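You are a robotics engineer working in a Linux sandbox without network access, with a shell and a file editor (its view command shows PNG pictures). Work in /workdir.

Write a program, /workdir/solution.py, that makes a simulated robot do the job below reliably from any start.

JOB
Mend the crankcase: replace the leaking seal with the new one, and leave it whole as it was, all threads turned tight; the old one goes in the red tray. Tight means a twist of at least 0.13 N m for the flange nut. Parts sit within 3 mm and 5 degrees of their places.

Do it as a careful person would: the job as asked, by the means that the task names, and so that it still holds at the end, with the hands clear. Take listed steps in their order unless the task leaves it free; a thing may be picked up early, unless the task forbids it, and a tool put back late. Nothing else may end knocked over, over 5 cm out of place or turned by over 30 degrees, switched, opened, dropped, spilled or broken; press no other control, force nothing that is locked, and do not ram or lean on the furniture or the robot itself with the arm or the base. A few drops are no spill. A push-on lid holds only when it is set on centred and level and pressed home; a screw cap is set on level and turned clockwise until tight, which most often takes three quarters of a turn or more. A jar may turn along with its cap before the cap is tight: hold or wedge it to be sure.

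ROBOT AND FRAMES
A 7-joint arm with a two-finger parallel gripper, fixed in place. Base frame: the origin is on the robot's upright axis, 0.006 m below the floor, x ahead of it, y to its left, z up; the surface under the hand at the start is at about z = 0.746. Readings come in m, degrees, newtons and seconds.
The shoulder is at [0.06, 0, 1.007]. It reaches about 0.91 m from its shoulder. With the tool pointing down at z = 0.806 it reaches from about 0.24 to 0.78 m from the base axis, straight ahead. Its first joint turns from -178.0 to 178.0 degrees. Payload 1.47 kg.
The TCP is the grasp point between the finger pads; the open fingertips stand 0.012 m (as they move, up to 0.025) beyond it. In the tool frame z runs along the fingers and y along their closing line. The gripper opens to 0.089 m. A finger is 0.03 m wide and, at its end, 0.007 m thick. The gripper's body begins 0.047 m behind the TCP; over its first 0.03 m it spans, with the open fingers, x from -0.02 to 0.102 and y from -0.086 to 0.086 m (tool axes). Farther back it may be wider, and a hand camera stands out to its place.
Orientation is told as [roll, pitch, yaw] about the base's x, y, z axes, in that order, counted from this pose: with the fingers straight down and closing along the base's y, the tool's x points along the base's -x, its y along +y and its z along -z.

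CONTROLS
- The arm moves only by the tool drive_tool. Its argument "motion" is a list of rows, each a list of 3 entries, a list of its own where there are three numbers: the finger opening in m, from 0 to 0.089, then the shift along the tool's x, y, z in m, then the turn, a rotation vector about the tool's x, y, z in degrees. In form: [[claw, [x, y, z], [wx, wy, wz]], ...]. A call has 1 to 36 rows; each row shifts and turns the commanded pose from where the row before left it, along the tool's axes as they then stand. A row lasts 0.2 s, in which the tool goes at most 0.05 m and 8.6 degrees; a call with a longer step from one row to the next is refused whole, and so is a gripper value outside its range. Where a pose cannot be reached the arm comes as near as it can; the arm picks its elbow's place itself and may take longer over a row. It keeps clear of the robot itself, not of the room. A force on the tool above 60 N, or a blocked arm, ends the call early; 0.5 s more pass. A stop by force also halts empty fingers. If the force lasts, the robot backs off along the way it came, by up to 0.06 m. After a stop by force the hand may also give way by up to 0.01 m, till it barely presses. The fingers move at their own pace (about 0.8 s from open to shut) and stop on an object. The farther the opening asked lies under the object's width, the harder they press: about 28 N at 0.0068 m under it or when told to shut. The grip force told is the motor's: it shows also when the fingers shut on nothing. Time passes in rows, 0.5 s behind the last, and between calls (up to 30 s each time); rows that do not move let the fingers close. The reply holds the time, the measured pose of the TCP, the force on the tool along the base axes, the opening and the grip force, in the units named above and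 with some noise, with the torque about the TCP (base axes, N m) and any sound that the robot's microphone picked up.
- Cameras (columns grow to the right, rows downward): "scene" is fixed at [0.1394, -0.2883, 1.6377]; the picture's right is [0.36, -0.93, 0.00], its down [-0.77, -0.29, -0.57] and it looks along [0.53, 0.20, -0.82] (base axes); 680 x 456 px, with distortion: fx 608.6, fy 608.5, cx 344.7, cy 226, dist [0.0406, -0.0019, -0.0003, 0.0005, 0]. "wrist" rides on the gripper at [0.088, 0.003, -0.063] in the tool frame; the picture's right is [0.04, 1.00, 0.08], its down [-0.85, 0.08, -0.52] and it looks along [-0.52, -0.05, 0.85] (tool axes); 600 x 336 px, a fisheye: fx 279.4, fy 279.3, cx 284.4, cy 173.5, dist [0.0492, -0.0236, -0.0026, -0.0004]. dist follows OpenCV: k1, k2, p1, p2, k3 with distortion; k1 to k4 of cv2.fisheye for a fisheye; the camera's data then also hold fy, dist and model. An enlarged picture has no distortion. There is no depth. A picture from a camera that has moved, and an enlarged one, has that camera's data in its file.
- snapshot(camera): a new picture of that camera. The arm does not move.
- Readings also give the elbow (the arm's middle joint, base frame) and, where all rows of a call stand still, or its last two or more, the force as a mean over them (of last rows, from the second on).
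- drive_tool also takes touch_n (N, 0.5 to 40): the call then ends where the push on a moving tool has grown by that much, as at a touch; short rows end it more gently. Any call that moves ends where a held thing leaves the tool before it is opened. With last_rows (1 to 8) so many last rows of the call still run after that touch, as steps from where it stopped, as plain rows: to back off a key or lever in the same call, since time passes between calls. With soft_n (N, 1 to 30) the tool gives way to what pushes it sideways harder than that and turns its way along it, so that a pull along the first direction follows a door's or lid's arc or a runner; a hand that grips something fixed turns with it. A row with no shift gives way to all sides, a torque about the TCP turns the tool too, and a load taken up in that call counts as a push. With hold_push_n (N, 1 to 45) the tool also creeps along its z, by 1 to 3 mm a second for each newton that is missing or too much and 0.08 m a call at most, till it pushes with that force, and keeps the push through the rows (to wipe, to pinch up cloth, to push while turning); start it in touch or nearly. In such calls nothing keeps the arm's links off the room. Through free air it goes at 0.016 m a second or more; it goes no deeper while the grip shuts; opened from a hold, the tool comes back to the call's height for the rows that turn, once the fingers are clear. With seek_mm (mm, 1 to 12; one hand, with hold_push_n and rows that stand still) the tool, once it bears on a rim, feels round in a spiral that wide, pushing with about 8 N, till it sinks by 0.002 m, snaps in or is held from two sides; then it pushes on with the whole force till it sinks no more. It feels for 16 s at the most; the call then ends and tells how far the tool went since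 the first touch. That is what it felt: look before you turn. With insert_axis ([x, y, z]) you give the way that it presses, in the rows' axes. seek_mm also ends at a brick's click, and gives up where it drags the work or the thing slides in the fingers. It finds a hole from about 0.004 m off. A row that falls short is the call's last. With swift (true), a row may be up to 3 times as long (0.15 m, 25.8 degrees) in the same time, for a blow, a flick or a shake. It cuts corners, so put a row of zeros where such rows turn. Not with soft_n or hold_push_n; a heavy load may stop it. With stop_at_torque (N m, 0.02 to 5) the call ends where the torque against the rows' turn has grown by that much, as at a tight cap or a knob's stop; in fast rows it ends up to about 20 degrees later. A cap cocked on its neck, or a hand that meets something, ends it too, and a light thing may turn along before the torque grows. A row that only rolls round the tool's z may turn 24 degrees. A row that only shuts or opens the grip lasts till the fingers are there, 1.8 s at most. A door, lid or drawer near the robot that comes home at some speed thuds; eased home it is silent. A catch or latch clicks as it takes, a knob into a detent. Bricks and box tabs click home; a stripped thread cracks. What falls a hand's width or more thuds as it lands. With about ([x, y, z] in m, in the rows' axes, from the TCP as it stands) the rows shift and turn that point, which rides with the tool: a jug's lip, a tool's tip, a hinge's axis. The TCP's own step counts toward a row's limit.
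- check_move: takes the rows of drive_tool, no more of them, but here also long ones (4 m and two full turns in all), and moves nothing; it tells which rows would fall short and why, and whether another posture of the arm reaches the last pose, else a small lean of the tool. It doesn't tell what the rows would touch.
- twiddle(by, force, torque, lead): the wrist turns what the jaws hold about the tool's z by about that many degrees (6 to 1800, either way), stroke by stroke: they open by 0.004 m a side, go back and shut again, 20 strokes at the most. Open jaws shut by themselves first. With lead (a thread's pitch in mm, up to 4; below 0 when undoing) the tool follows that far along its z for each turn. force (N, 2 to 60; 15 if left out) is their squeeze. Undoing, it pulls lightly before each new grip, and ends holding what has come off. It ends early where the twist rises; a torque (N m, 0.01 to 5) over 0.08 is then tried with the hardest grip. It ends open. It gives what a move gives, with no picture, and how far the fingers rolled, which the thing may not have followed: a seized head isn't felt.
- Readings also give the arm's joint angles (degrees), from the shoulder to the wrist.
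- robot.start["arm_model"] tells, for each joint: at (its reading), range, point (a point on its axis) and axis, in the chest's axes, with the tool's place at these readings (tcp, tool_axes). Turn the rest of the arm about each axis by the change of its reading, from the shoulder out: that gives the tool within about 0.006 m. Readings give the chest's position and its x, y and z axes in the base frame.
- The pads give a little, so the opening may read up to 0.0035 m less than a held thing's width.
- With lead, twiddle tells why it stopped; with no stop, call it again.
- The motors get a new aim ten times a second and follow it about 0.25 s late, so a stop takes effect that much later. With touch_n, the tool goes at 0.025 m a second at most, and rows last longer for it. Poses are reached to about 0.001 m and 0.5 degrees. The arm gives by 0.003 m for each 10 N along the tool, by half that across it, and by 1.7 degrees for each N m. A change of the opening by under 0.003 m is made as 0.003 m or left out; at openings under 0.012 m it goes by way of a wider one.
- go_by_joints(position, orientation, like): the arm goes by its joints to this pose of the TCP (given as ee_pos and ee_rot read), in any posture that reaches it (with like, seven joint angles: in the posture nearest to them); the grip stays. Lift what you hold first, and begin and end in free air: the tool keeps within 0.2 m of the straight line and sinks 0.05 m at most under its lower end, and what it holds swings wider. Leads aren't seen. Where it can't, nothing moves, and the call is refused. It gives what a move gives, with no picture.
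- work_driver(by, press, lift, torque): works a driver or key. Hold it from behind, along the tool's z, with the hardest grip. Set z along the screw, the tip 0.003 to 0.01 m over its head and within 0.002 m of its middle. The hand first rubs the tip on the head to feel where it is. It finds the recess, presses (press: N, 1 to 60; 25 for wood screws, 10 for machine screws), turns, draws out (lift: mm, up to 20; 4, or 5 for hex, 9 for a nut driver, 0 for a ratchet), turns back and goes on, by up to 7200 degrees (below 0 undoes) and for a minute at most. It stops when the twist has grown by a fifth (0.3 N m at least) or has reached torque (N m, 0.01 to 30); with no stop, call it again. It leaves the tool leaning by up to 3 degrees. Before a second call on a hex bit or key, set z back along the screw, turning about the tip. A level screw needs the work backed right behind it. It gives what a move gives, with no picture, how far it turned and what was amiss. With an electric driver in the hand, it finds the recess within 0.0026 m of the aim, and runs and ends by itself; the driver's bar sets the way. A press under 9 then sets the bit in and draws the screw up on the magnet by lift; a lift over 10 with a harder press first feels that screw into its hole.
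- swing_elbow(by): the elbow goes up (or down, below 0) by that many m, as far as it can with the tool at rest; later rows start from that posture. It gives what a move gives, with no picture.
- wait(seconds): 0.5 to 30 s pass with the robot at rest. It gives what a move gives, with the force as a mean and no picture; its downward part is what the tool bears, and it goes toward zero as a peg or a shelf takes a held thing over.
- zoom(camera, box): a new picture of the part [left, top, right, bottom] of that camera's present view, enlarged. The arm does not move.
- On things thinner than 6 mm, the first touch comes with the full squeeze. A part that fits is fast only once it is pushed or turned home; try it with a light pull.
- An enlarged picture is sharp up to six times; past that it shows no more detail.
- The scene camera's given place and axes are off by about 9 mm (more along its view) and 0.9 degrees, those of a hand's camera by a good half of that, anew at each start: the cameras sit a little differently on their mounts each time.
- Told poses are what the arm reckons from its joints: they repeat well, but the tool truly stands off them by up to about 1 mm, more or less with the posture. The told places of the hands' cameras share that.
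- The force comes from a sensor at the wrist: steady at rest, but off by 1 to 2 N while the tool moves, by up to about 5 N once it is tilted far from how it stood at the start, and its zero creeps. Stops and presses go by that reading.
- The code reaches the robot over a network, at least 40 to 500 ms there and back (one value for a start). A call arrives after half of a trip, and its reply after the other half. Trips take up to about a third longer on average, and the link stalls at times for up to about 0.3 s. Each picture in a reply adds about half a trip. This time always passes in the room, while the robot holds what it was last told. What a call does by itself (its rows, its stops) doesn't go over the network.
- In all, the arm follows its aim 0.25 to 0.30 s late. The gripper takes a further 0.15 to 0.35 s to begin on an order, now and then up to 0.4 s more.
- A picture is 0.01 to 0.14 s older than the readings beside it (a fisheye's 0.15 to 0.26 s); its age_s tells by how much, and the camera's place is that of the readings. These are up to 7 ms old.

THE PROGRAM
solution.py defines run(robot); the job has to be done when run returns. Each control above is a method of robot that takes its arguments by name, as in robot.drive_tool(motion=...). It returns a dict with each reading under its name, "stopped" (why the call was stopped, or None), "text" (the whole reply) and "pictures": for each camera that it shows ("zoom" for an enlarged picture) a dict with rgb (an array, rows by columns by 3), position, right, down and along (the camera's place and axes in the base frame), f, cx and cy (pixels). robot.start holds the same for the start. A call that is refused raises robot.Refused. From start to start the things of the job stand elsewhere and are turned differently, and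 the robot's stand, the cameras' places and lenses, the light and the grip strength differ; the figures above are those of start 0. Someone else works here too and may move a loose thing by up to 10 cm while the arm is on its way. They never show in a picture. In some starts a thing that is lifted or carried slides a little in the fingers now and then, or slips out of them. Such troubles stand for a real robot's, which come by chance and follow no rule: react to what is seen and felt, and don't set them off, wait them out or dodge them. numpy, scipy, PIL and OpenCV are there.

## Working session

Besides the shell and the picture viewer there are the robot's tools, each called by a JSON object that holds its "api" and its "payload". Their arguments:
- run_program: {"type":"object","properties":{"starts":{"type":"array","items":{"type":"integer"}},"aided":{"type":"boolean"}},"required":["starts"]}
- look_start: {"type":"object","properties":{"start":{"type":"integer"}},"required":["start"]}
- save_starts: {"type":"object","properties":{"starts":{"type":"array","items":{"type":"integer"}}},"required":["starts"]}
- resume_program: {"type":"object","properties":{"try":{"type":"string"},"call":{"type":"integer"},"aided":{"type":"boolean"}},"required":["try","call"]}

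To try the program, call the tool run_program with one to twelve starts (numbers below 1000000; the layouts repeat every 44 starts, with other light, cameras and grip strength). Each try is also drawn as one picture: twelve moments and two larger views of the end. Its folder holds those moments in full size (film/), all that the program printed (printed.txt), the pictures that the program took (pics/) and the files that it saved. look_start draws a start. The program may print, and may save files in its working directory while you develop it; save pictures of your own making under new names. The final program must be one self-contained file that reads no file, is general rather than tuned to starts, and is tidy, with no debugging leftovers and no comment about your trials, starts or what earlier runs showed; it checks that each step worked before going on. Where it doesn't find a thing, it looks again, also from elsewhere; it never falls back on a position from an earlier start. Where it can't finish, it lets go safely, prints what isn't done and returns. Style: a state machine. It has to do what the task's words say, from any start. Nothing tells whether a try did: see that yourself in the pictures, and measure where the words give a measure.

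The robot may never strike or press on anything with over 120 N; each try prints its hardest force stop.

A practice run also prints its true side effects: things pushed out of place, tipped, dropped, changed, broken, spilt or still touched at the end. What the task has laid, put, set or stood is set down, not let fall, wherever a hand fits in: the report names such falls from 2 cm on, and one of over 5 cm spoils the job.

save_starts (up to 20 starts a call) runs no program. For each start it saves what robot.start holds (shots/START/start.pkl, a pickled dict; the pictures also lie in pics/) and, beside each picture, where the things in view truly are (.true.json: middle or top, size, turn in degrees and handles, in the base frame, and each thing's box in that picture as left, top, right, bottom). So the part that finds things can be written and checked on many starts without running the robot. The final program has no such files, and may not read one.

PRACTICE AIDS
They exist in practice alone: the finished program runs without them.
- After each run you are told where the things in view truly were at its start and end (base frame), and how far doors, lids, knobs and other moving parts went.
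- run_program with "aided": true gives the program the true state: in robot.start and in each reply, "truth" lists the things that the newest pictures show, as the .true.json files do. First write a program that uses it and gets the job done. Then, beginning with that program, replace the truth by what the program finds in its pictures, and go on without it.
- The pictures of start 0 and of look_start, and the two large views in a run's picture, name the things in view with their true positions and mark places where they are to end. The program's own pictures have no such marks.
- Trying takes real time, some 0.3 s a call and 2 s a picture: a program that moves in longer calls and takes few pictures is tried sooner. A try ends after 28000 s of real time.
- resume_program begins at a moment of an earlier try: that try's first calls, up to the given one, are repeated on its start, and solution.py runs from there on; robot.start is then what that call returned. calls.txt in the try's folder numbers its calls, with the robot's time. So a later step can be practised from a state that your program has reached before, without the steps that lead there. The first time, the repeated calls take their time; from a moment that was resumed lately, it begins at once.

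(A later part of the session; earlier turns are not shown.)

```bash
cd /workdir && cat src/30_view.py src/35_models.py
```

```text
# ---------------------------------------------------------------- pictures

def sample(image, pixels):
    """Bilinear values of `image` at an array of pixels, zero outside."""
    flat = np.clip(pixels.reshape(-1, 2), -9, 9999).astype(np.float32)
    padded = np.resize(flat, (-(-len(flat) // 512), 512, 2))
    values = cv2.remap(image, padded, None, cv2.INTER_LINEAR)
    return values.reshape(-1, *image.shape[2:])[:len(flat)].reshape(pixels.shape[:-1] + image.shape[2:])


def told_pose(picture):
    axes = np.column_stack([picture["right"], picture["down"], picture["along"]])
    return Pose(picture["position"], Rotation.from_matrix(axes).as_matrix())


class View:
    """A picture, the pose of its camera and, for the hand's camera, the hand that is in the way."""

    def __init__(self, picture, pose=None, tool=None, width=None):
        self.picture = picture
        self.rgb = picture["rgb"]
        self.pose = pose or told_pose(picture)
        self.tool, self.width = tool, width
        self.cache = {}

    def project(self, points):
        lens = self.picture
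        x, y, z = np.moveaxis(self.pose.inner(points), -1, 0)
        if lens.get("model") == "fisheye":
            radius = np.hypot(x, y) + 1e-9
            angle = np.minimum(np.arctan2(radius, z), 1.5)
            gain = angle * np.polyval([*lens["dist"][::-1], 1], angle ** 2) / radius
        else:
            gain = 1 / np.maximum(z, 1e-3)
            if lens.get("dist") is not None:
                square = np.minimum((x * x + y * y) * gain ** 2, 1.0)
                gain = gain * (1 + lens["dist"][0] * square + lens["dist"][1] * square ** 2)
        return np.stack([lens["cx"] + lens["f"] * gain * x,
                         lens["cy"] + lens.get("fy", lens["f"]) * gain * y], -1)

    def pixels_per_mm(self, point):
        beside = np.asarray(point) + self.pose.R[:, 0] * MM
        return float(np.linalg.norm(self.project(beside) - self.project(point)))

    def shows(self, points, margin=3):
        """Which points lie in the picture and are not behind a finger."""
        pixels = self.project(points)
        height, width = self.rgb.shape[:2]
        rays = self.pose.inner(points)
        shown = ((pixels > margin) & (pixels < [width - 1 - margin, height - 1 - margin])).all(-1)
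        shown &= rays[..., 2] > 0.52 * np.linalg.norm(rays, axis=-1)
        if self.tool is not None:
            eye = self.tool.inner(self.pose.p)
            rays = self.tool.inner(points) - eye + 1e-9
            for low, high in finger_boxes(self.width):
                a, b = (low - eye) / rays, (high - eye) / rays
                enter, leave = np.minimum(a, b).max(-1), np.maximum(a, b).min(-1)
                shown &= (enter > leave) | (enter > 1)
        return shown

    def channels(self, blur):
        """Log brightness, yellow against blue, and green against purple."""
        if ("channels", blur) not in self.cache:
            smooth = cv2.GaussianBlur(self.rgb.astype(np.float32), (0, 0), blur)
            r, g, b = np.moveaxis(np.log(smooth + 12), -1, 0)
            self.cache["channels", blur] = np.stack([(r + g + b) / 3, r - b, g - (r + b) / 2], -1)
        return self.cache["channels", blur]

    def gradients(self, blur):
        if ("gradients", blur) not in self.cache:
            image = self.channels(blur)
            self.cache["gradients", blur] = tuple(cv2.Sobel(image, -1, *way, scale=1 / 8)
                                                  for way in ((1, 0), (0, 1)))
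        return self.cache["gradients", blur]

    def grain(self, blur):
        """The direction of edges as (cos, sin) of the doubled angle, of length 1 at a clear edge."""
        if ("grain", blur) not in self.cache:
            fine = max(1.0, 0.6 * blur)
            gx, gy = self.gradients(fine)
            xx, yy, xy = (cv2.GaussianBlur(v.sum(-1), (0, 0), blur) for v in (gx * gx, gy * gy, gx * gy))
            self.cache["grain", blur] = np.stack([xx - yy, 2 * xy], -1) / (
                xx + yy + (FAINT_EDGE / np.hypot(fine, blur)) ** 2)[..., None]
        return self.cache["grain", blur]


# ---------------------------------------------------------------- outlines and their fitting

FAINT_EDGE = 0.03


class Outline:
    """Points on a part's edges, their tangents, and the way each must face the camera to be seen."""

    def __init__(self, curves, posts=()):
        self.points, self.tangents, self.facing = (np.concatenate(part) for part in zip(*curves))
        self.posts = np.array(posts, float).reshape(-1, 5)

    def scaled(self, scale):
        return Outline([(self.points * scale, self.tangents, self.facing)], self.posts * scale)

    def exposed(self, eye):
        """Which points the part itself leaves free toward `eye`; posts are (x, y, radius, low, high)."""
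        rays = eye - self.points
        free = (rays * self.facing).sum(-1) > 0.1 * np.linalg.norm(rays, axis=-1)
        for x, y, radius, low, high in self.posts:
            span = np.sort(np.clip((np.array([[low], [high]]) - self.points[:, 2]) / rays[:, 2], 0, 1), 0)
            offset = self.points[:, :2] - [x, y]
            nearest = np.clip(-(offset * rays[:, :2]).sum(-1) / (rays[:, :2] ** 2).sum(-1), *span)
            miss = np.linalg.norm(offset + nearest[:, None] * rays[:, :2], axis=-1)
            free &= (miss > radius) | (span[1] < 1e-3)
        return free


def ring(radius, z, rim="top", centre=(0, 0), arc=(0, 360), count=48):
    """A level circle, sizes in mm. A "top" rim shows from above, a "side" rim on its near half."""
    angles = np.radians(np.linspace(*arc, count, endpoint=False))
    outward = np.column_stack([np.cos(angles), np.sin(angles), 0 * angles])
    facing = {"top": 0 * outward + UP, "bottom": 0 * outward - UP, "side": outward}[rim]
    return (outward * radius + [*centre, z]) * MM, np.cross(UP, outward), facing


def line(a, b, count=10, facing=UP):
    a, b = np.array(a, float), np.array(b, float)
    steps = np.linspace(0.12, 0.88, count)[:, None]
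    return ((a + steps * (b - a)) * MM, np.tile((b - a) / np.linalg.norm(b - a), (count, 1)),
            np.tile(facing, (count, 1)))


def polygon(corners, count=10):
    return [line(a, b, count) for a, b in zip(corners, [*corners[1:], corners[0]])]


def image_normals(view, points, tangents):
    pixels = view.project(points)
    along = view.project(points + 1e-4 * tangents) - pixels
    along /= np.linalg.norm(along, axis=-1, keepdims=True) + 1e-12
    return pixels, np.stack([-along[..., 1], along[..., 0]], -1)


def agreement(view, outline, pose, blur, shifts=np.zeros((1, 3))):
    """How well the picture's edges run along the outline (-1 to 1), for each shift of the pose."""
    exposed = outline.exposed(pose.inner(view.pose.p))
    points = pose.outer(outline.points[exposed]) + shifts[:, None]
    pixels, normals = image_normals(view, points, outline.tangents[exposed] @ pose.R.T)
    nx, ny = normals[..., 0], normals[..., 1]
    grain = sample(view.grain(blur), pixels)
    shown = view.shows(points)
    total = ((grain[..., 0] * (nx * nx - ny * ny) + grain[..., 1] * 2 * nx * ny) * shown).sum(-1)
    return total / np.maximum(shown.sum(-1), 0.6 * exposed.sum() + 1)


def grid(reach, step, axes=((1, 0, 0), (0, 1, 0))):
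    count = int(np.ceil(reach / step))
    steps = np.mgrid[-count:count + 1, -count:count + 1].reshape(2, -1).T * step
    return steps[np.hypot(*steps.T) <= reach + step / 2] @ np.array(axes, float)


def search(view, outline, poses, reach, step, axes=((1, 0, 0), (0, 1, 0))):
    """The best of `poses`, each shifted over a disc in the plane of `axes`."""
    blur = round(max(1.0, 0.6 * step / MM * view.pixels_per_mm(poses[0].p)), 1)
    shifts = grid(reach, step, axes)
    scores = np.array([agreement(view, outline, pose, blur, shifts) for pose in poses])
    which, where = np.unravel_index(scores.argmax(), scores.shape)
    return poses[which].shifted(shifts[where])


class Edges:
    """The picture's edges next to an outline at a pose, looked for within `reach` pixels."""

    def __init__(self, view, outline, pose, reach):
        points = pose.outer(outline.points)
        chosen = np.flatnonzero(outline.exposed(pose.inner(view.pose.p)) & view.shows(points, reach + 2))
        self.points, self.pixels, self.normals = np.zeros((0, 3)), np.zeros((0, 2)), np.zeros((0, 2))
        if not len(chosen):
            return
        pixels, normals = image_normals(view, points[chosen], outline.tangents[chosen] @ pose.R.T)
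        offsets = np.arange(-reach - 0.25, reach + 0.3, 0.25)
        probes = pixels[:, None] + offsets[:, None] * normals[:, None]
        gx, gy = (sample(image, probes) for image in view.gradients(1.5))
        strength = np.linalg.norm(gx * normals[:, :1, None] + gy * normals[:, 1:, None], axis=-1)
        strength = ndimage.gaussian_filter1d(strength, 2.0, axis=1, mode="nearest")
        inner = strength[:, 1:-1]
        peaks = inner * (inner >= strength[:, :-2]) * (inner > strength[:, 2:])
        best = (np.sqrt(peaks) * np.exp(-0.5 * (offsets[1:-1] / reach) ** 2)).argmax(1)
        weight = np.minimum(1, peaks[np.arange(len(best)), best] / FAINT_EDGE)
        self.points = outline.points[chosen]
        self.pixels = pixels + offsets[1:-1][best, None] * normals
        self.normals = normals * weight[:, None]

    def misses(self, view, pose, scale=1.0):
        return ((view.project(pose.outer(self.points * scale)) - self.pixels) * self.normals).sum(-1)


def refine(views, outline, pose, slack, axes=np.eye(3), reaches=(8, 5, 3)):
    """Fit the pose to the edges. `slack`: how far each of its six values may be off (mm, degrees)."""
    slack = np.array(slack, float)
    start, values = pose, np.zeros(6)
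    for reach in reaches:
        edges = [Edges(view, outline, pose, reach) for view in views]

        def misses(values):
            trial = start.nudged(values * slack, axes)
            return np.concatenate([e.misses(view, trial) for e, view in zip(edges, views)] + [values])

        values = least_squares(misses, values, loss="soft_l1", f_scale=reach / 5, max_nfev=15).x
        pose = start.nudged(values * slack, axes)
    return pose


# ---------------------------------------------------------------- the parts, at their nominal size

STUD_CIRCLE = 88.5 * MM
STUD_BEARINGS = (0, 120, 240)
STUD = 3.8 * MM, 100.9 * MM          # radius, and height of the top over the table
SHAFT = 10.4 * MM, 135 * MM
THREAD_LEAD = 1.25 * MM
THREAD_LENGTH = 7.0 * MM
LABEL_HEIGHT, PUMP_TOP = 176.2 * MM, 177.2 * MM
TRAY_FLOOR, TRAY_RIM = 4 * MM, 21 * MM
PLATE = np.array([[-87, -102], [106, 131]]) * MM
LEAFLET_WIDTH, LEAFLET_DEPTH, LEAFLET_HEIGHT = 0.41, 0.145, 0.25
BRASS_MARKS = [heading(a) * STUD_CIRCLE + UP * 0.097 for a in STUD_BEARINGS] + [
    np.array([-0.031, 0, 0.163]), np.array([-0.083, 0, 0.03])]
# Bulks are upright cylinders (x, y, radius, top) that enclose a thing.
CASTING_BULK = np.array([(0, 0, 80, 68), (0, 0, 25, 78), (0, 0, 11, 135), (50, 87, 45, 66), (-83, 0, 12, 42)]
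                        + [(*heading(a)[:2] * 88.5, r, top) for a in STUD_BEARINGS
                           for r, top in ((15, 73), (4, 101))]) * MM


@dataclass(eq=False)
class Kind:
    name: str
    outline: Outline
    bulk: np.ndarray
    seat: float                      # height of its underside over the table when fitted
    post: tuple                      # what it is slid over
    pinch: np.ndarray                # the point between the finger pads
    width: float                     # across the pinch
    bite: float                      # how far the fingertips go past the pinch
    gap: float = 12 * MM             # how much wider the fingers open
    squeeze: float = 8 * MM          # how much narrower they shut
    period: float = 0.0              # the turn after which it looks the same; 0 if round
    sides: tuple = tuple(range(0, 360, 15))    # where the camera may point while it is gripped


def label_edges(z):
    return polygon([(6.7, 16, z), (-6.7, 16, z), (-6.7, -16, z), (6.7, -16, z)], 14)


def pump_outline():
    curves = label_edges(103.2)
    for angle in STUD_BEARINGS:
        foot = heading(angle)[:2] * STUD_CIRCLE / MM
        curves += [ring(4.4, 10.7, centre=foot, count=20),
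                   ring(10.5, 10, centre=foot, arc=(angle - 90, angle + 90), count=16)]
    return Outline(curves, np.array([(0, 0, 27, 20, 70), (0, 0, 21, 70, 102)]) * MM)


def seal_kind(name, squeeze):
    outline = Outline([ring(19.25, 13.5, count=72), ring(14.3, 13.5), ring(13.25, 13.5)])
    return Kind(name, outline, np.array([(0, 0, 19.3, 13.5)]) * MM, 73.5 * MM, SHAFT,
                UP * 9.5 * MM, 38.7 * MM, 3.7 * MM, 13 * MM, squeeze)


LABEL = Outline(label_edges(0))
LEAFLET = Outline([line((145 * up, 0, 250 * up), (145 * up, 410, 250 * up), 16) for up in (0, 0.46, 0.9, 1)]
                  + [line((0, y, 0), (145, y, 250), 10) for y in (0, 107, 205, 303, 410)])
NUT = Kind("nut", Outline(polygon([heading(a) * 7.25 + UP * 10.6 for a in range(0, 360, 60)], 8)
                          + [ring(4.08, 10.6), ring(8.0, 0, "side")]),
           np.array([(0, 0, 8.1, 10.6)]) * MM, 91.2 * MM, STUD, UP * 6.3 * MM, 12.7 * MM, 3 * MM,
           gap=9 * MM, period=60, sides=tuple(range(0, 360, 60)))
SPACER = Kind("spacer", Outline([ring(9.45, 7.5, count=60), ring(4.2, 7.2), ring(9.3, 0, "side")]),
              np.array([(0, 0, 9.5, 7.5)]) * MM, 83.7 * MM, STUD, UP * 3.8 * MM, 19 * MM, 2.2 * MM)
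PUMP = Kind("pump", pump_outline(),
            np.array([(0, 0, 38, 104), (-32, 0, 16, 102)]
                     + [(*heading(a)[:2] * out, 14, top) for a in STUD_BEARINGS
                        for out, top in ((45, 45), (66, 28), (88.5, 11))]) * MM,
            73 * MM, SHAFT, np.array([-13, 0, 94]) * MM, 64 * MM, 5.5 * MM,
            gap=25 * MM, squeeze=13 * MM, period=360, sides=(-90,))
SHIELD = Kind("splash shield", Outline([ring(27.05, 24, count=72), ring(11.05, 24), ring(27, 0, "side", count=72)]),
              np.array([(0, 0, 27.2, 24)]) * MM, 67.3 * MM, SHAFT, UP * 15 * MM, 54.5 * MM, 6 * MM, 16 * MM)
OLD_SEAL = seal_kind("leaking seal", 8 * MM)
NEW_SEAL = seal_kind("new seal", 2.5 * MM)
```

```bash
cd /workdir && cat src/40_spot.py src/50_arm.py
```

```text
# ---------------------------------------------------------------- spotting things from afar

CELL = 3 * MM
PLAN = np.stack(np.meshgrid(np.arange(-0.1, 1.0, CELL), np.arange(-0.95, 0.95, CELL), [0.0],
                            indexing="ij"), -1)[:, :, 0]


def plan_cell(point):
    cell = np.round((np.asarray(point) - PLAN[0, 0])[..., :2] / CELL).astype(int)
    return tuple(np.moveaxis(np.clip(cell, 0, np.array(PLAN.shape[:2]) - 1), -1, 0))


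def from_above(view, z):
    """The picture's colour channels laid on the plan at height z, and which cells it shows."""
    points = PLAN + UP * z
    return sample(view.channels(0.8), view.project(points)), view.shows(points)


def local_mean(values, shown, size):
    blurred = [cv2.GaussianBlur(v.astype(np.float32), (0, 0), size / CELL) for v in (values * shown, shown)]
    return blurred[0] / np.maximum(blurred[1], 1e-3)


def spot_crankcase(view, table):
    """The pose that best puts the crankcase's brass marks round a grey body, and its score (up to 1)."""
    layers = {}
    for z in {mark[2] for mark in BRASS_MARKS}:
        colours, shown = from_above(view, table + z)
        yellow = colours[..., 1] + colours[..., 2]
        spots = local_mean(yellow, shown, 4 * MM) - local_mean(yellow, shown, 13 * MM)
        spots = 0.7 * ndimage.maximum_filter(spots * shown, 3) + 0.3 * ndimage.maximum_filter(spots * shown, 5)
        layers[z] = np.tanh(spots / 0.2)
    colours, shown = from_above(view, table + 0.06)
    yellow = colours[..., 1] + colours[..., 2]
    grey = np.tanh((local_mean(yellow, shown, 0.09) - local_mean(yellow, shown, 0.04)) / 0.06) * shown
    best = 0.0, None
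    for yaw in range(0, 360, 3):
        score = 2 * grey
        for mark in BRASS_MARKS:
            score += np.roll(layers[mark[2]], -np.round(turn(UP * yaw) @ mark / CELL).astype(int)[:2], (0, 1))
        cell = np.unravel_index(score.argmax(), score.shape)
        if score[cell] > best[0]:
            best = score[cell], upright(at_height(PLAN[cell], table), wrap(yaw))
    return best[0] / (2 + len(BRASS_MARKS)), best[1]


def peaks(values, least, apart, count=3):
    """The plan's points with the highest values, each with its value."""
    tops = (values == ndimage.maximum_filter(values, int(apart / CELL))) & (values > least)
    return sorted(zip(values[tops], PLAN[tops]), key=lambda peak: -peak[0])[:count]


def spot_blue(view, table):
    """Places with a blue patch of a seal's size."""
    colours, shown = from_above(view, table + 0.01)
    blue = -colours[..., 1]
    patch = local_mean(blue, shown, 0.01) - local_mean(blue, shown, 0.04)
    return peaks(patch * shown, 0.25, 0.06)


def spot_trays(view, table):
    """Poses and sizes of the red patches that have a tray's shape, the reddest first."""
    colours, shown = from_above(view, table + 0.7 * TRAY_RIM)
    red = colours[..., 1] / 2 - colours[..., 2]
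    inside, around = local_mean(red, shown, 0.015), local_mean(red, shown, 0.12)
    for _, point in peaks((inside - around) * shown, 0.25, 0.15):
        cell = plan_cell(point)
        patches, _ = ndimage.label(ndimage.binary_fill_holes(shown & (red > (inside[cell] + around[cell]) / 2)))
        cells = PLAN[patches == patches[cell]][:, :2]
        middle, sides, angle = cv2.minAreaRect(cells.astype(np.float32))
        if 0.065 < min(sides) < 0.125 and 0.09 < max(sides) < 0.16:
            yield upright([*middle, table], angle), np.array(sides)


def spot_leaflet(view, case):
    """The pose of the leaflet's lower right corner, looked for round the crankcase, and its score."""
    guesses = [case @ upright([0.2, 0, 0], yaw) for yaw in range(-24, 25, 4)]
    pose = search(view, LEAFLET, guesses, 0.3, 8 * MM)
    return agreement(view, LEAFLET, pose, 3.0)[0], pose


def spot_clutter(view, table):
    """Cells of the plan where the picture shows something other than bare table, and all that it shows."""
    colours, shown = from_above(view, table)
    shown = ndimage.binary_erosion(shown, iterations=3)
    contrast = np.linalg.norm([ndimage.gaussian_gradient_magnitude(colours[..., i], 1) for i in range(3)], axis=0)
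    return contrast > max(0.035, 3.5 * np.median(contrast[shown])), shown


# ---------------------------------------------------------------- the arm and its cameras

STILL = [0.0, 0.0, 0.0]


class Trouble(Exception):
    """A step did not go as it should."""


class Arm:
    """Drives the arm, and keeps its latest readings and the pose it was last told to take."""

    def __init__(self, robot):
        self.robot = robot
        self.read(robot.start)
        self.aim, self.claw = self.pose, min(self.width, WIDEST)

    def read(self, reply):
        axes = Rotation.from_euler("xyz", reply["ee_rot"], degrees=True).as_matrix()
        self.pose = Pose(reply["ee_pos"], axes @ FINGERS_DOWN)
        self.force = np.array(reply["contact_force"])
        self.twist = reply["ft_torque"][2]
        self.width = reply["width"]
        self.heard = str(reply.get("heard") or "")
        return reply.get("stopped")

    def drive(self, rows, **stops):
        """Run the rows; returns why they were cut short, or None."""
        for first in range(0, len(rows), 36):
            stopped = self.read(self.robot.drive_tool(motion=rows[first:first + 36], **stops))
            if stopped:
                return stopped
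        return None

    def follow(self, poses, **stops):
        steps = [a.inverse() @ b for a, b in zip([self.aim] + poses, poses)]
        stopped = self.drive([[self.claw, step.p.round(7).tolist(), turn_vector(step.R).round(5).tolist()]
                              for step in steps], **stops)
        self.aim = poses[-1]
        return stopped

    def move(self, *goals):
        """Go through free air by way of the goals and come to rest; what is left over trims the next move."""
        poses = []
        for start, goal in zip((self.aim, *goals), goals):
            poses += way(start, goal, 0.04) + [goal]
        stopped = self.follow(poses + [goals[-1]])
        if stopped or np.linalg.norm(self.pose.p - self.aim.p) > 0.008:
            self.aim = self.pose
            raise Trouble(f"the arm did not get there ({stopped or 'out of reach'})")
        self.aim = blend(self.aim, self.pose, 0.4)

    def align(self, goal):
        """Go to the goal, and again while the readings show the hand to be off it."""
        for _ in range(3):
            self.move(goal)
            if flat_distance(self.pose.p, goal.p) < 0.55 * MM and abs(wrap(self.pose.yaw - goal.yaw)) < 0.25:
                break

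    def feel(self, goal, force, step=2 * MM):
        """Go slowly up or down to the goal; returns True if the push grew by `force` on the way."""
        start = self.aim
        stopped = self.follow(way(start, goal, step, eased=False), touch_n=force)
        if stopped:
            self.aim = blend(start, goal, np.clip((self.pose.p - start.p)[2] / (goal.p - start.p)[2], 0, 1))
        return bool(stopped)

    def unfold(self, goal):
        """Go to the goal by the joints, into the posture with the elbow up."""
        outward = bearing(goal.p)
        angles = Rotation.from_matrix(goal.R @ FINGERS_DOWN).as_euler("xyz", degrees=True)
        stopped = self.read(self.robot.go_by_joints(
            position=goal.p.tolist(), orientation=angles.tolist(),
            like=[outward, 20, 0, 100, 0, 80, outward - wrist_angles(goal)[1]]))
        self.aim = self.pose if stopped else goal
        if stopped:
            raise Trouble(f"the arm did not get there ({stopped})")
        self.move(goal)

    def grip(self, width):
        self.claw = float(np.clip(width, 0, WIDEST))
        self.drive([[self.claw, STILL, STILL]])

    def roll(self, angle, step=20, **stops):
        """Turn clockwise about the tool's axis; returns True if a stop ended it."""
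        count = int(np.ceil(abs(angle) / step)) or 1
        stopped = self.drive([[self.claw, STILL, [0, 0, angle / count]]] * count, **stops)
        if stopped:
            angle = wrap(self.aim.yaw - self.pose.yaw)
        self.aim = self.aim @ Pose(STILL, turn(UP * angle))
        return bool(stopped)

    def strokes(self, angle, opening, climbs):
        """For each climb: open, rise by it, swing back, shut as before and turn clockwise by `angle`."""
        rows = []
        for climb in climbs:
            rows += [[opening, STILL, STILL], [opening, [0, 0, -climb], STILL]]
            rows += [[opening, STILL, [0, 0, -angle / 3]]] * 3 + [[self.claw, STILL, STILL]]
            rows += [[self.claw, STILL, [0, 0, angle / 3]]] * 3
        stopped = self.drive(rows)
        self.aim = self.pose if stopped else self.aim.shifted(UP * sum(climbs))
        if stopped:
            raise Trouble(f"turning was cut short ({stopped})")


class Eyes:
    """Takes pictures, and keeps how the hand's camera truly sits on the hand."""

    def __init__(self, robot, arm):
        self.robot, self.arm = robot, arm
        self.lens = robot.snapshot(camera="wrist")["pictures"]["wrist"]
        self.mount = self.told_mount = arm.pose.inverse() @ told_pose(self.lens)

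    def from_hand(self, picture):
        tool = told_pose(picture) @ self.told_mount.inverse()
        return View(picture, tool @ self.mount, tool, self.arm.width)

    def overhead(self, place, side, lean=20):
        """The tool pose that brings the camera to the place; at the usual lean it looks about straight down."""
        axes = hand_axes(side, lean)
        return Pose(place - axes @ self.mount.p, axes)

    def scene(self):
        return View(self.robot.snapshot(camera="scene")["pictures"]["scene"])

    def wide(self):
        return self.from_hand(self.robot.snapshot(camera="wrist")["pictures"]["wrist"])

    def close_up(self, points, margin):
        """An enlarged picture of the points and a margin round them."""
        view = View(self.lens, self.arm.pose @ self.mount)
        size = np.array(view.rgb.shape[1::-1])
        pixels = view.project(points)
        half = np.ptp(pixels, axis=0).max() / 2 + margin / MM * view.pixels_per_mm(points.mean(0))
        half = np.clip(half, 50, size[1] / 2)
        middle = np.clip((pixels.min(0) + pixels.max(0)) / 2, half, size - half)
        box = np.concatenate([middle - half, middle + half]).round(1).tolist()
        return self.from_hand(self.robot.zoom(camera="wrist", box=box)["pictures"]["zoom"])

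    def calibrate(self, sightings, case, top):
        """Fit the camera's mount and the crankcase's pose and scale together; returns the latter two.

        A sighting is (view, point as seen, that point on the nominal crankcase); `top` is the
        height at which the pump's top was felt.
        """
        rays = np.array([view.pose.inner(seen) for view, seen, _ in sightings])
        rays /= np.linalg.norm(rays, axis=1, keepdims=True)
        doubts = np.array([6, 6, 6, 0.4, 0.4, 0.4, 30, 30, 2, 4])

        def unpack(values):
            scale = 1 + values[9] / 100
            pose = case.nudged(np.array([*values[6:8], 0, 0, 0, values[8]]))
            return self.told_mount.nudged(values[:6]), pose.at(top - PUMP_TOP * scale), scale

        def misses(values):
            mount, pose, scale = unpack(values)
            points = [(view.tool @ mount).inner(pose.outer(point * scale)) for view, _, point in sightings]
            return np.concatenate([np.cross(points, rays).ravel() / (0.2 * MM), values / doubts])

        fit = least_squares(misses, np.zeros(10))
        if np.abs(fit.fun).max() > 6:
            raise Trouble("the views of the crankcase do not agree")
        self.mount, case, scale = unpack(fit.x)
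        return case, scale
```

```bash
cd /workdir && cat src/60_bench.py src/65_match.py; cat dev/wrap.py dev/build.py
```

```text
# ---------------------------------------------------------------- what is known of the bench

class Part:
    """One loose part: where it belongs, where it was last seen, and how it lies in the hand."""

    def __init__(self, kind, case, scale, stud=None):
        self.kind, self.scale, self.name = kind, scale, kind.name
        self.outline, self.bulk = kind.outline.scaled(scale), kind.bulk * scale
        self.width = kind.width * scale
        self.opening = min(WIDEST, self.width + kind.gap)
        self.height = self.bulk[:, 3].max()
        self.radius = (np.hypot(self.bulk[:, 0], self.bulk[:, 1]) + self.bulk[:, 2]).max()
        place = np.zeros(3) if stud is None else heading(stud) * STUD_CIRCLE
        self.seat = case @ upright((place + UP * kind.seat) * scale, stud or 0)
        self.side = self.seat.yaw + kind.sides[0]
        self.post_top = case.p[2] + kind.post[1] * scale
        self.pose = self.seat
        self.hold = None
        self.fast = True

    def on_post(self, pose=None):
        pose = pose or self.pose
        return flat_distance(pose.p, self.seat.p) < 5 * MM and pose.p[2] < self.post_top + MM

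    def outline_at(self, pose):
        """Its outline, with the post that hides some of it there."""
        if not self.on_post(pose):
            return self.outline
        post = [0, 0, self.kind.post[0] * self.scale + 0.2 * MM, 0, self.post_top - pose.p[2]]
        return Outline([(self.outline.points, self.outline.tangents, self.outline.facing)],
                       [*self.outline.posts, post])

    def surface(self):
        """Points round its bulk, in its own frame."""
        return np.array([heading(angle) * radius + (x, y, z) for x, y, radius, top in self.bulk
                         for z in (0, top) for angle in range(0, 360, 30)])

    def grasp(self, side, lean=0.0, floor=-np.inf):
        """The tool pose that pinches it with the camera toward `side`, the fingertips clear of `floor`."""
        axes = hand_axes(side, lean)
        pinch = self.pose.outer(self.kind.pinch * self.scale)
        aside = np.clip(-20 * MM * axes[2, 0], -8 * MM, 8 * MM)
        room = pinch[2] - floor - 1.2 * MM - (15 * MM - abs(aside)) * abs(axes[2, 0])
        bite = min(self.kind.bite, room / -axes[2, 2])
        return Pose(pinch - axes @ [aside, 0, tip_reach(self.width) - bite], axes)


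def box_distance(points, low, high):
    return np.maximum(low - points[..., :2], points[..., :2] - high).max(-1)


class Bench:
    """The crankcase and what stands round it; tells where the hand and the parts have room."""

    def __init__(self, case, scale):
        self.case, self.scale, self.table = case, scale, case.p[2]
        self.nuts, self.spacers = ([Part(kind, case, scale, stud) for stud in STUD_BEARINGS] for kind in (NUT, SPACER))
        self.pump, self.shield, self.old_seal, self.new_seal = (
            Part(kind, case, scale) for kind in (PUMP, SHIELD, OLD_SEAL, NEW_SEAL))
        self.new_seal.pose, self.new_seal.fast = None, False
        self.parts = [*self.nuts, *self.spacers, self.pump, self.shield, self.old_seal, self.new_seal]
        self.leaflet = self.tray = self.tray_size = None
        self.clutter = np.zeros(PLAN.shape[:2], bool)

    def standing(self, without=None):
        return [part for part in self.parts if part.pose and not part.hold and part is not without]

    def heights(self, points, margin, without=None):
        """How high the known things stand within `margin` of each point."""
        tops = 0.013 * (box_distance(self.case.inner(points), *PLATE * self.scale) < margin)
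        if self.tray:
            outside = box_distance(self.tray.inner(points), -self.tray_size / 2, self.tray_size / 2)
            tops = np.maximum(tops, TRAY_RIM * (abs(outside + 2 * MM) < margin + 2 * MM))
        if self.leaflet:
            local = self.leaflet.inner(points)
            slope = np.clip((local[..., 0] + 2 * margin) / LEAFLET_DEPTH, 0, 1) * LEAFLET_HEIGHT
            near = box_distance(local, np.zeros(2), np.array([2 * LEAFLET_DEPTH, LEAFLET_WIDTH])) < 2 * margin
            tops = np.maximum(tops, slope * near)
        tops = tops + self.table
        bulks = [(self.case, CASTING_BULK * self.scale)] + [(part.pose, part.bulk) for part in self.standing(without)]
        for pose, bulk in bulks:
            for x, y, radius, top in bulk:
                ends = pose.outer([[x, y, 0], [x, y, top]])
                tilted = np.sin(np.radians(pose.tilt))
                near = np.linalg.norm((points - ends.mean(0))[..., :2], axis=-1) < radius + margin + tilted * top / 2
                tops = np.maximum(tops, near * (ends[:, 2].max() + tilted * radius))
        return tops

    def clearance(self, points, margin, without=None):
        return float((points[..., 2] - self.heights(points, margin, without)).min())

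    def roomiest(self, choices, part):
        """Of (cost, tool pose) pairs, the pose in reach that is cheapest and leaves the hand most room."""
        hand, rated = hand_points(part.opening), []
        for cost, tool in choices:
            if in_reach(tool) and in_reach(tool.at(self.table + 0.19)):
                points = tool.outer(hand)
                low = points[(points[:, 2] < self.table + 0.03)]
                cost += abs(wrist_angles(tool)[1] - bearing(tool.p)) / 180
                cost += 3 * self.clutter[plan_cell(low)].sum() / (len(low) + 1)
                for margin, penalty in ((0.5 * MM, 50), (3 * MM, 6), (7 * MM, 2), (15 * MM, 1)):
                    overlap = -self.clearance(points, margin, part)
                    cost += penalty * (1 + overlap / 0.02) * (overlap > 0)
                rated.append((cost, tool))
        if not rated:
            raise Trouble(f"the {part.name} or its place is out of reach")
        return min(rated, key=lambda pair: pair[0])[1]

    def grasp(self, part):
        if part.on_post():
            period = part.kind.period
            turned = wrap(part.pose.yaw + part.kind.sides[0] - part.side, period) if period else 0
            return part.grasp(part.side + turned)
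        floor = part.pose.outer(part.surface())[:, 2].min()
        return self.roomiest([(4 * (lean != 0) + abs(lean) / 30, part.grasp(part.pose.yaw + side, lean, floor))
                              for side in part.kind.sides for lean in (0, 12, 24, 36, -15)], part)

    def free_spot(self, part, near):
        """A spot of bare table in easy reach, with room round it for the part and the hand."""
        room = ndimage.distance_transform_edt(~self.clutter) * CELL
        room = np.minimum(room, box_distance(self.case.inner(PLAN), *PLATE * self.scale) - 0.01)
        for other in self.standing(part):
            extra = 0.05 * (PUMP in (other.kind, part.kind))
            room = np.minimum(room, np.linalg.norm((PLAN - other.pose.p)[..., :2], axis=-1) - other.radius - extra)
        if self.tray:
            room = np.minimum(room, box_distance(self.tray.inner(PLAN), -self.tray_size / 2, self.tray_size / 2))
        out = np.linalg.norm(PLAN, axis=-1)
        cost = np.linalg.norm((PLAN - near)[..., :2], axis=-1) + 20 * np.maximum(0, part.radius + 0.045 - room)
        cost += 10 * np.maximum(0, abs(out - 0.53) - 0.14)
        cell = np.unravel_index(cost.argmin(), cost.shape)
        if room[cell] < part.radius + 0.015:
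            raise Trouble(f"there is no room on the bench for the {part.name}")
        return at_height(PLAN[cell], self.table)


# ---------------------------------------------------------------- recognising a part from close by

GOOD_FIT = 0.55


def turned(pose, angles):
    return [pose @ upright(STILL, angle) for angle in angles]


def match(view, part, guess, reach):
    """The part's pose within `reach` of the guess and as high as the guess, or None if it is not there."""
    outline, period = part.outline_at(guess), part.kind.period
    angles = {0: [0], 60: range(-30, 30, 10), 360: range(-6, 7)}[period]
    pose = search(view, outline, turned(guess, angles), reach, max(0.5 * MM, reach / 25))
    pose = refine([view], outline, pose, [3, 3, 0, 0, 0, 10 * bool(period)])
    return pose if agreement(view, outline, pose, 1.5)[0] > GOOD_FIT else None


def match_held(view, part, hold, reach):
    """How the part lies in the fingers, slid by up to `reach` from `hold`; None if it is not seen there."""
    axes, guess = view.tool.R, view.tool @ hold
    pinch = Pose(guess.outer(part.kind.pinch * part.scale), axes)
    steps = int(reach / MM)
    swings = np.linspace(-3 * steps, 3 * steps, 2 * steps + 1) * min(1, 0.04 / part.height)
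    guesses = [pinch @ Pose(STILL, turn([0, swing, 0])) @ pinch.inverse() @ guess for swing in swings]
    pose = search(view, part.outline, guesses, reach, 0.7 * MM, axes.T[[0, 2]])
    pose = refine([view], part.outline, pose, [2, 0.3, 2, 0.3, 5, 0.5 * bool(part.kind.period)], axes)
    return view.tool.inverse() @ pose if agreement(view, part.outline, pose, 1.5)[0] > GOOD_FIT else None


def match_label(view, guess, reach, angles=(0,)):
    """The pose of the pump's label near a rough guess, or None."""
    ray = guess.p - view.pose.p
    ray /= np.linalg.norm(ray)
    guesses = [pose.shifted(ray * depth * MM) for pose in turned(guess, angles) for depth in (-24, -12, 0, 12, 24)]
    pose = search(view, LABEL, guesses, reach, 1.3 * MM)
    pose = refine([view], LABEL, pose, [5, 5, 10, 0, 0, 5], reaches=(12, 8, 5, 3))
    return pose if agreement(view, LABEL, pose, 1.5)[0] > 0.75 else None




# ================= dev wrapper (not part of the final program)
import pickle as _pk, zlib as _zl, io as _io, json as _js, base64 as _b64, time as _tm, traceback as _tb, os as _os
_LOG=open('log.txt','w')
def _log(*a): _LOG.write(' '.join(str(x) for x in a)+'\n'); _LOG.flush()
def _r(v,k=1): return np.round(np.asarray(v,float),k).tolist()
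class _Robot:
    def __init__(s,r,n): s._r=r; s.start=r.start; s.Refused=r.Refused; s.n=n; s.truth=[]; s.clock=0
    def __getattr__(s,name):
        def call(**kw):
            s.n+=1
            try: rep=getattr(s._r,name)(**kw)
            except s.Refused as e: _log('  #%d'%s.n,name,'REFUSED',e); raise
            if 'ee_pos' in rep:
                s.clock=rep['clock']
                _log('  #%d'%s.n,'t%.0f'%rep['clock'],name[:5],len(kw.get('motion',[])),{k[:5]:v for k,v in kw.items() if k not in('motion','position','orientation','like')} or '',_r(np.array(rep['ee_pos'])*1e3),rep['ee_rot'],'F',rep['contact_force'],'T',rep['ft_torque'][2],'w',round(rep['width']*1e3,1),rep['gripper_force'],'j',_r(rep['joint angles'][2::2],0),('STOP '+rep['stopped'][:110]) if rep['stopped'] else '',('HEARD '+str(rep['heard'])) if rep.get('heard') else '')
            else:
                s.truth=rep.get('truth') or []
                for p in rep['pictures'].values(): p['call']=s.n
                _log('  #%d'%s.n,name,kw.get('camera'))
            return rep
        return call
_NAMES={'nut':'flange nut','spacer':'steel spacer','pump':'three-legged pump'}
def _true(part,pose):
    ts=[t for t in _RB.truth if t['name']==_NAMES.get(part.name,part.name)]
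    if not ts or pose is None: return ''
    t=min(ts,key=lambda t:flat_distance(t['centre'],pose.p))
    return 'true %s foot %s tilt %s yaw %s'%(_r(np.array(t['centre'][:2])*1e3,0),t['foot_top_z'][0],t['tilt'],t['yaw'])
_ag=agreement; _last=[0]
def agreement(*a,**k):
    v=_ag(*a,**k); _last[0]=round(float(v.max()),2); return v
_m=match
def match(view,part,guess,reach,*a,**k):
    t=_tm.time(); p=_m(view,part,guess,reach,*a,**k)
    _log('    match',part.name,'score',_last[0],'guess',_r(guess.p*1e3),'->',p and (_r(p.p*1e3),round(p.yaw,1),round(p.tilt)),_true(part,p or guess),'(%.1fs)'%(_tm.time()-t)); return p
_mh=match_held
def match_held(view,part,hold,reach):
    t=_tm.time(); p=_mh(view,part,hold,reach)
    _log('    held',part.name,'score',_last[0],'d',p and (_r((p.outer(part.outline.points)-hold.outer(part.outline.points)).mean(0)*1e3,2),_r(turn_vector(p.R@hold.R.T))),p and _r((view.tool@p).p*1e3),_true(part,view.tool@hold),'(%.1fs)'%(_tm.time()-t)); return p
_ls=least_squares
def least_squares(f,x,**k):
    r=_ls(f,x,**k)
    if len(x)==10: _log('    BA',_r(r.x,2),'res',_r(np.linalg.norm(r.fun[:-10].reshape(-1,3),axis=1)*0.2,2),'sd',_r(np.sqrt(np.diag(np.linalg.pinv(r.jac.T@r.jac))),2))
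    return r
_G=globals()
class _P(_pk.Pickler):
    def persistent_id(s,o):
        if isinstance(o,_Robot): return '_RB'
        if isinstance(o,State): return 'State.'+o.name
        if isinstance(o,Kind): return [k for k,v in _G.items() if v is o][0]
        if isinstance(o,type) and _G.get(o.__name__) is o and o.__name__ in ('Pose','Outline','Part','Bench','Arm','Eyes','Repair','View','Tray'): return o.__name__
class _U(_pk.Unpickler):
    def persistent_load(s,k): return eval(k,_G)
def run(robot):
    global _RB
    _RB=_Robot(robot,_RESUME_CALL); _os.makedirs('st',exist_ok=True)
    job=_U(_io.BytesIO(_zl.decompress(_b64.b64decode(_RESUME)))).load() if _RESUME else Repair(_RB)
    job.eyes.lens=dict(job.eyes.lens,rgb=np.zeros_like(job.eyes.lens['rgb']))
    t0=_tm.time(); states={}; nt=0
    try:
        _PATCH(job)
        while job.state is not State.DONE:
            b=_io.BytesIO(); _P(b).dump(job); states.setdefault(_RB.n,_zl.compress(b.getvalue()))
            _log('STATE',job.state.name,job.part and job.part.name,job.goal and job.goal.name,'call',_RB.n,'t',_RB.clock,'real %.0f'%(_tm.time()-t0))
            if _UNTIL(job): break
            s=job.state; k=len(job.troubles); job.state=job.step()
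            if len(job.troubles)>k:
                _log('TROUBLE',job.troubles[-1]); nt+=1
                if nt<4: print('trouble',_RB.n,s.name,job.troubles[-1][:80])
            if s is State.MEASURE and job.bench:
                d=job.eyes; _log('  mount',_r((d.mount.p-d.told_mount.p)*1e3,2),_r(turn_vector(d.mount.R@d.told_mount.R.T),2),'case',_r(job.bench.case.p*1e3),round(job.bench.case.yaw,2),'scale',round(job.bench.scale,4))
            if s is State.SURVEY:
                B=job.bench; _log('  survey',[(p and (_r(B.case.inner(p.p)*1e3,0),round(wrap(p.yaw-B.case.yaw)))) for p in (B.leaflet,B.tray,B.new_seal.pose)])
    except Exception:
        _log(_tb.format_exc()); print(_tb.format_exc()[-300:])
    _pk.dump(states,open('states.pkl','wb'))
"""build.py final | build.py dev [until-expr] [run call] [patch-code]"""
import sys,glob,pickle,base64
src=''.join(open(f).read() for f in sorted(glob.glob('/workdir/src/*.py')))
if sys.argv[1]=='dev':
    a=sys.argv[2:]+['']*4
    src+=open('/workdir/dev/wrap.py').read()
    res=base64.b64encode(pickle.load(open(f'/workdir/runs/{a[1]}/states.pkl','rb'))[int(a[2])]).decode() if a[1] else ''
    src+=f'\n_UNTIL=lambda job: {a[0] or False}\n_RESUME={res!r}\n_RESUME_CALL={a[2] or 0}\ndef _PATCH(job):\n    exec({a[3]!r},_G,dict(job=job))\n'
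open('/workdir/solution.py','w').write(src); compile(src,'solution.py','exec')
```

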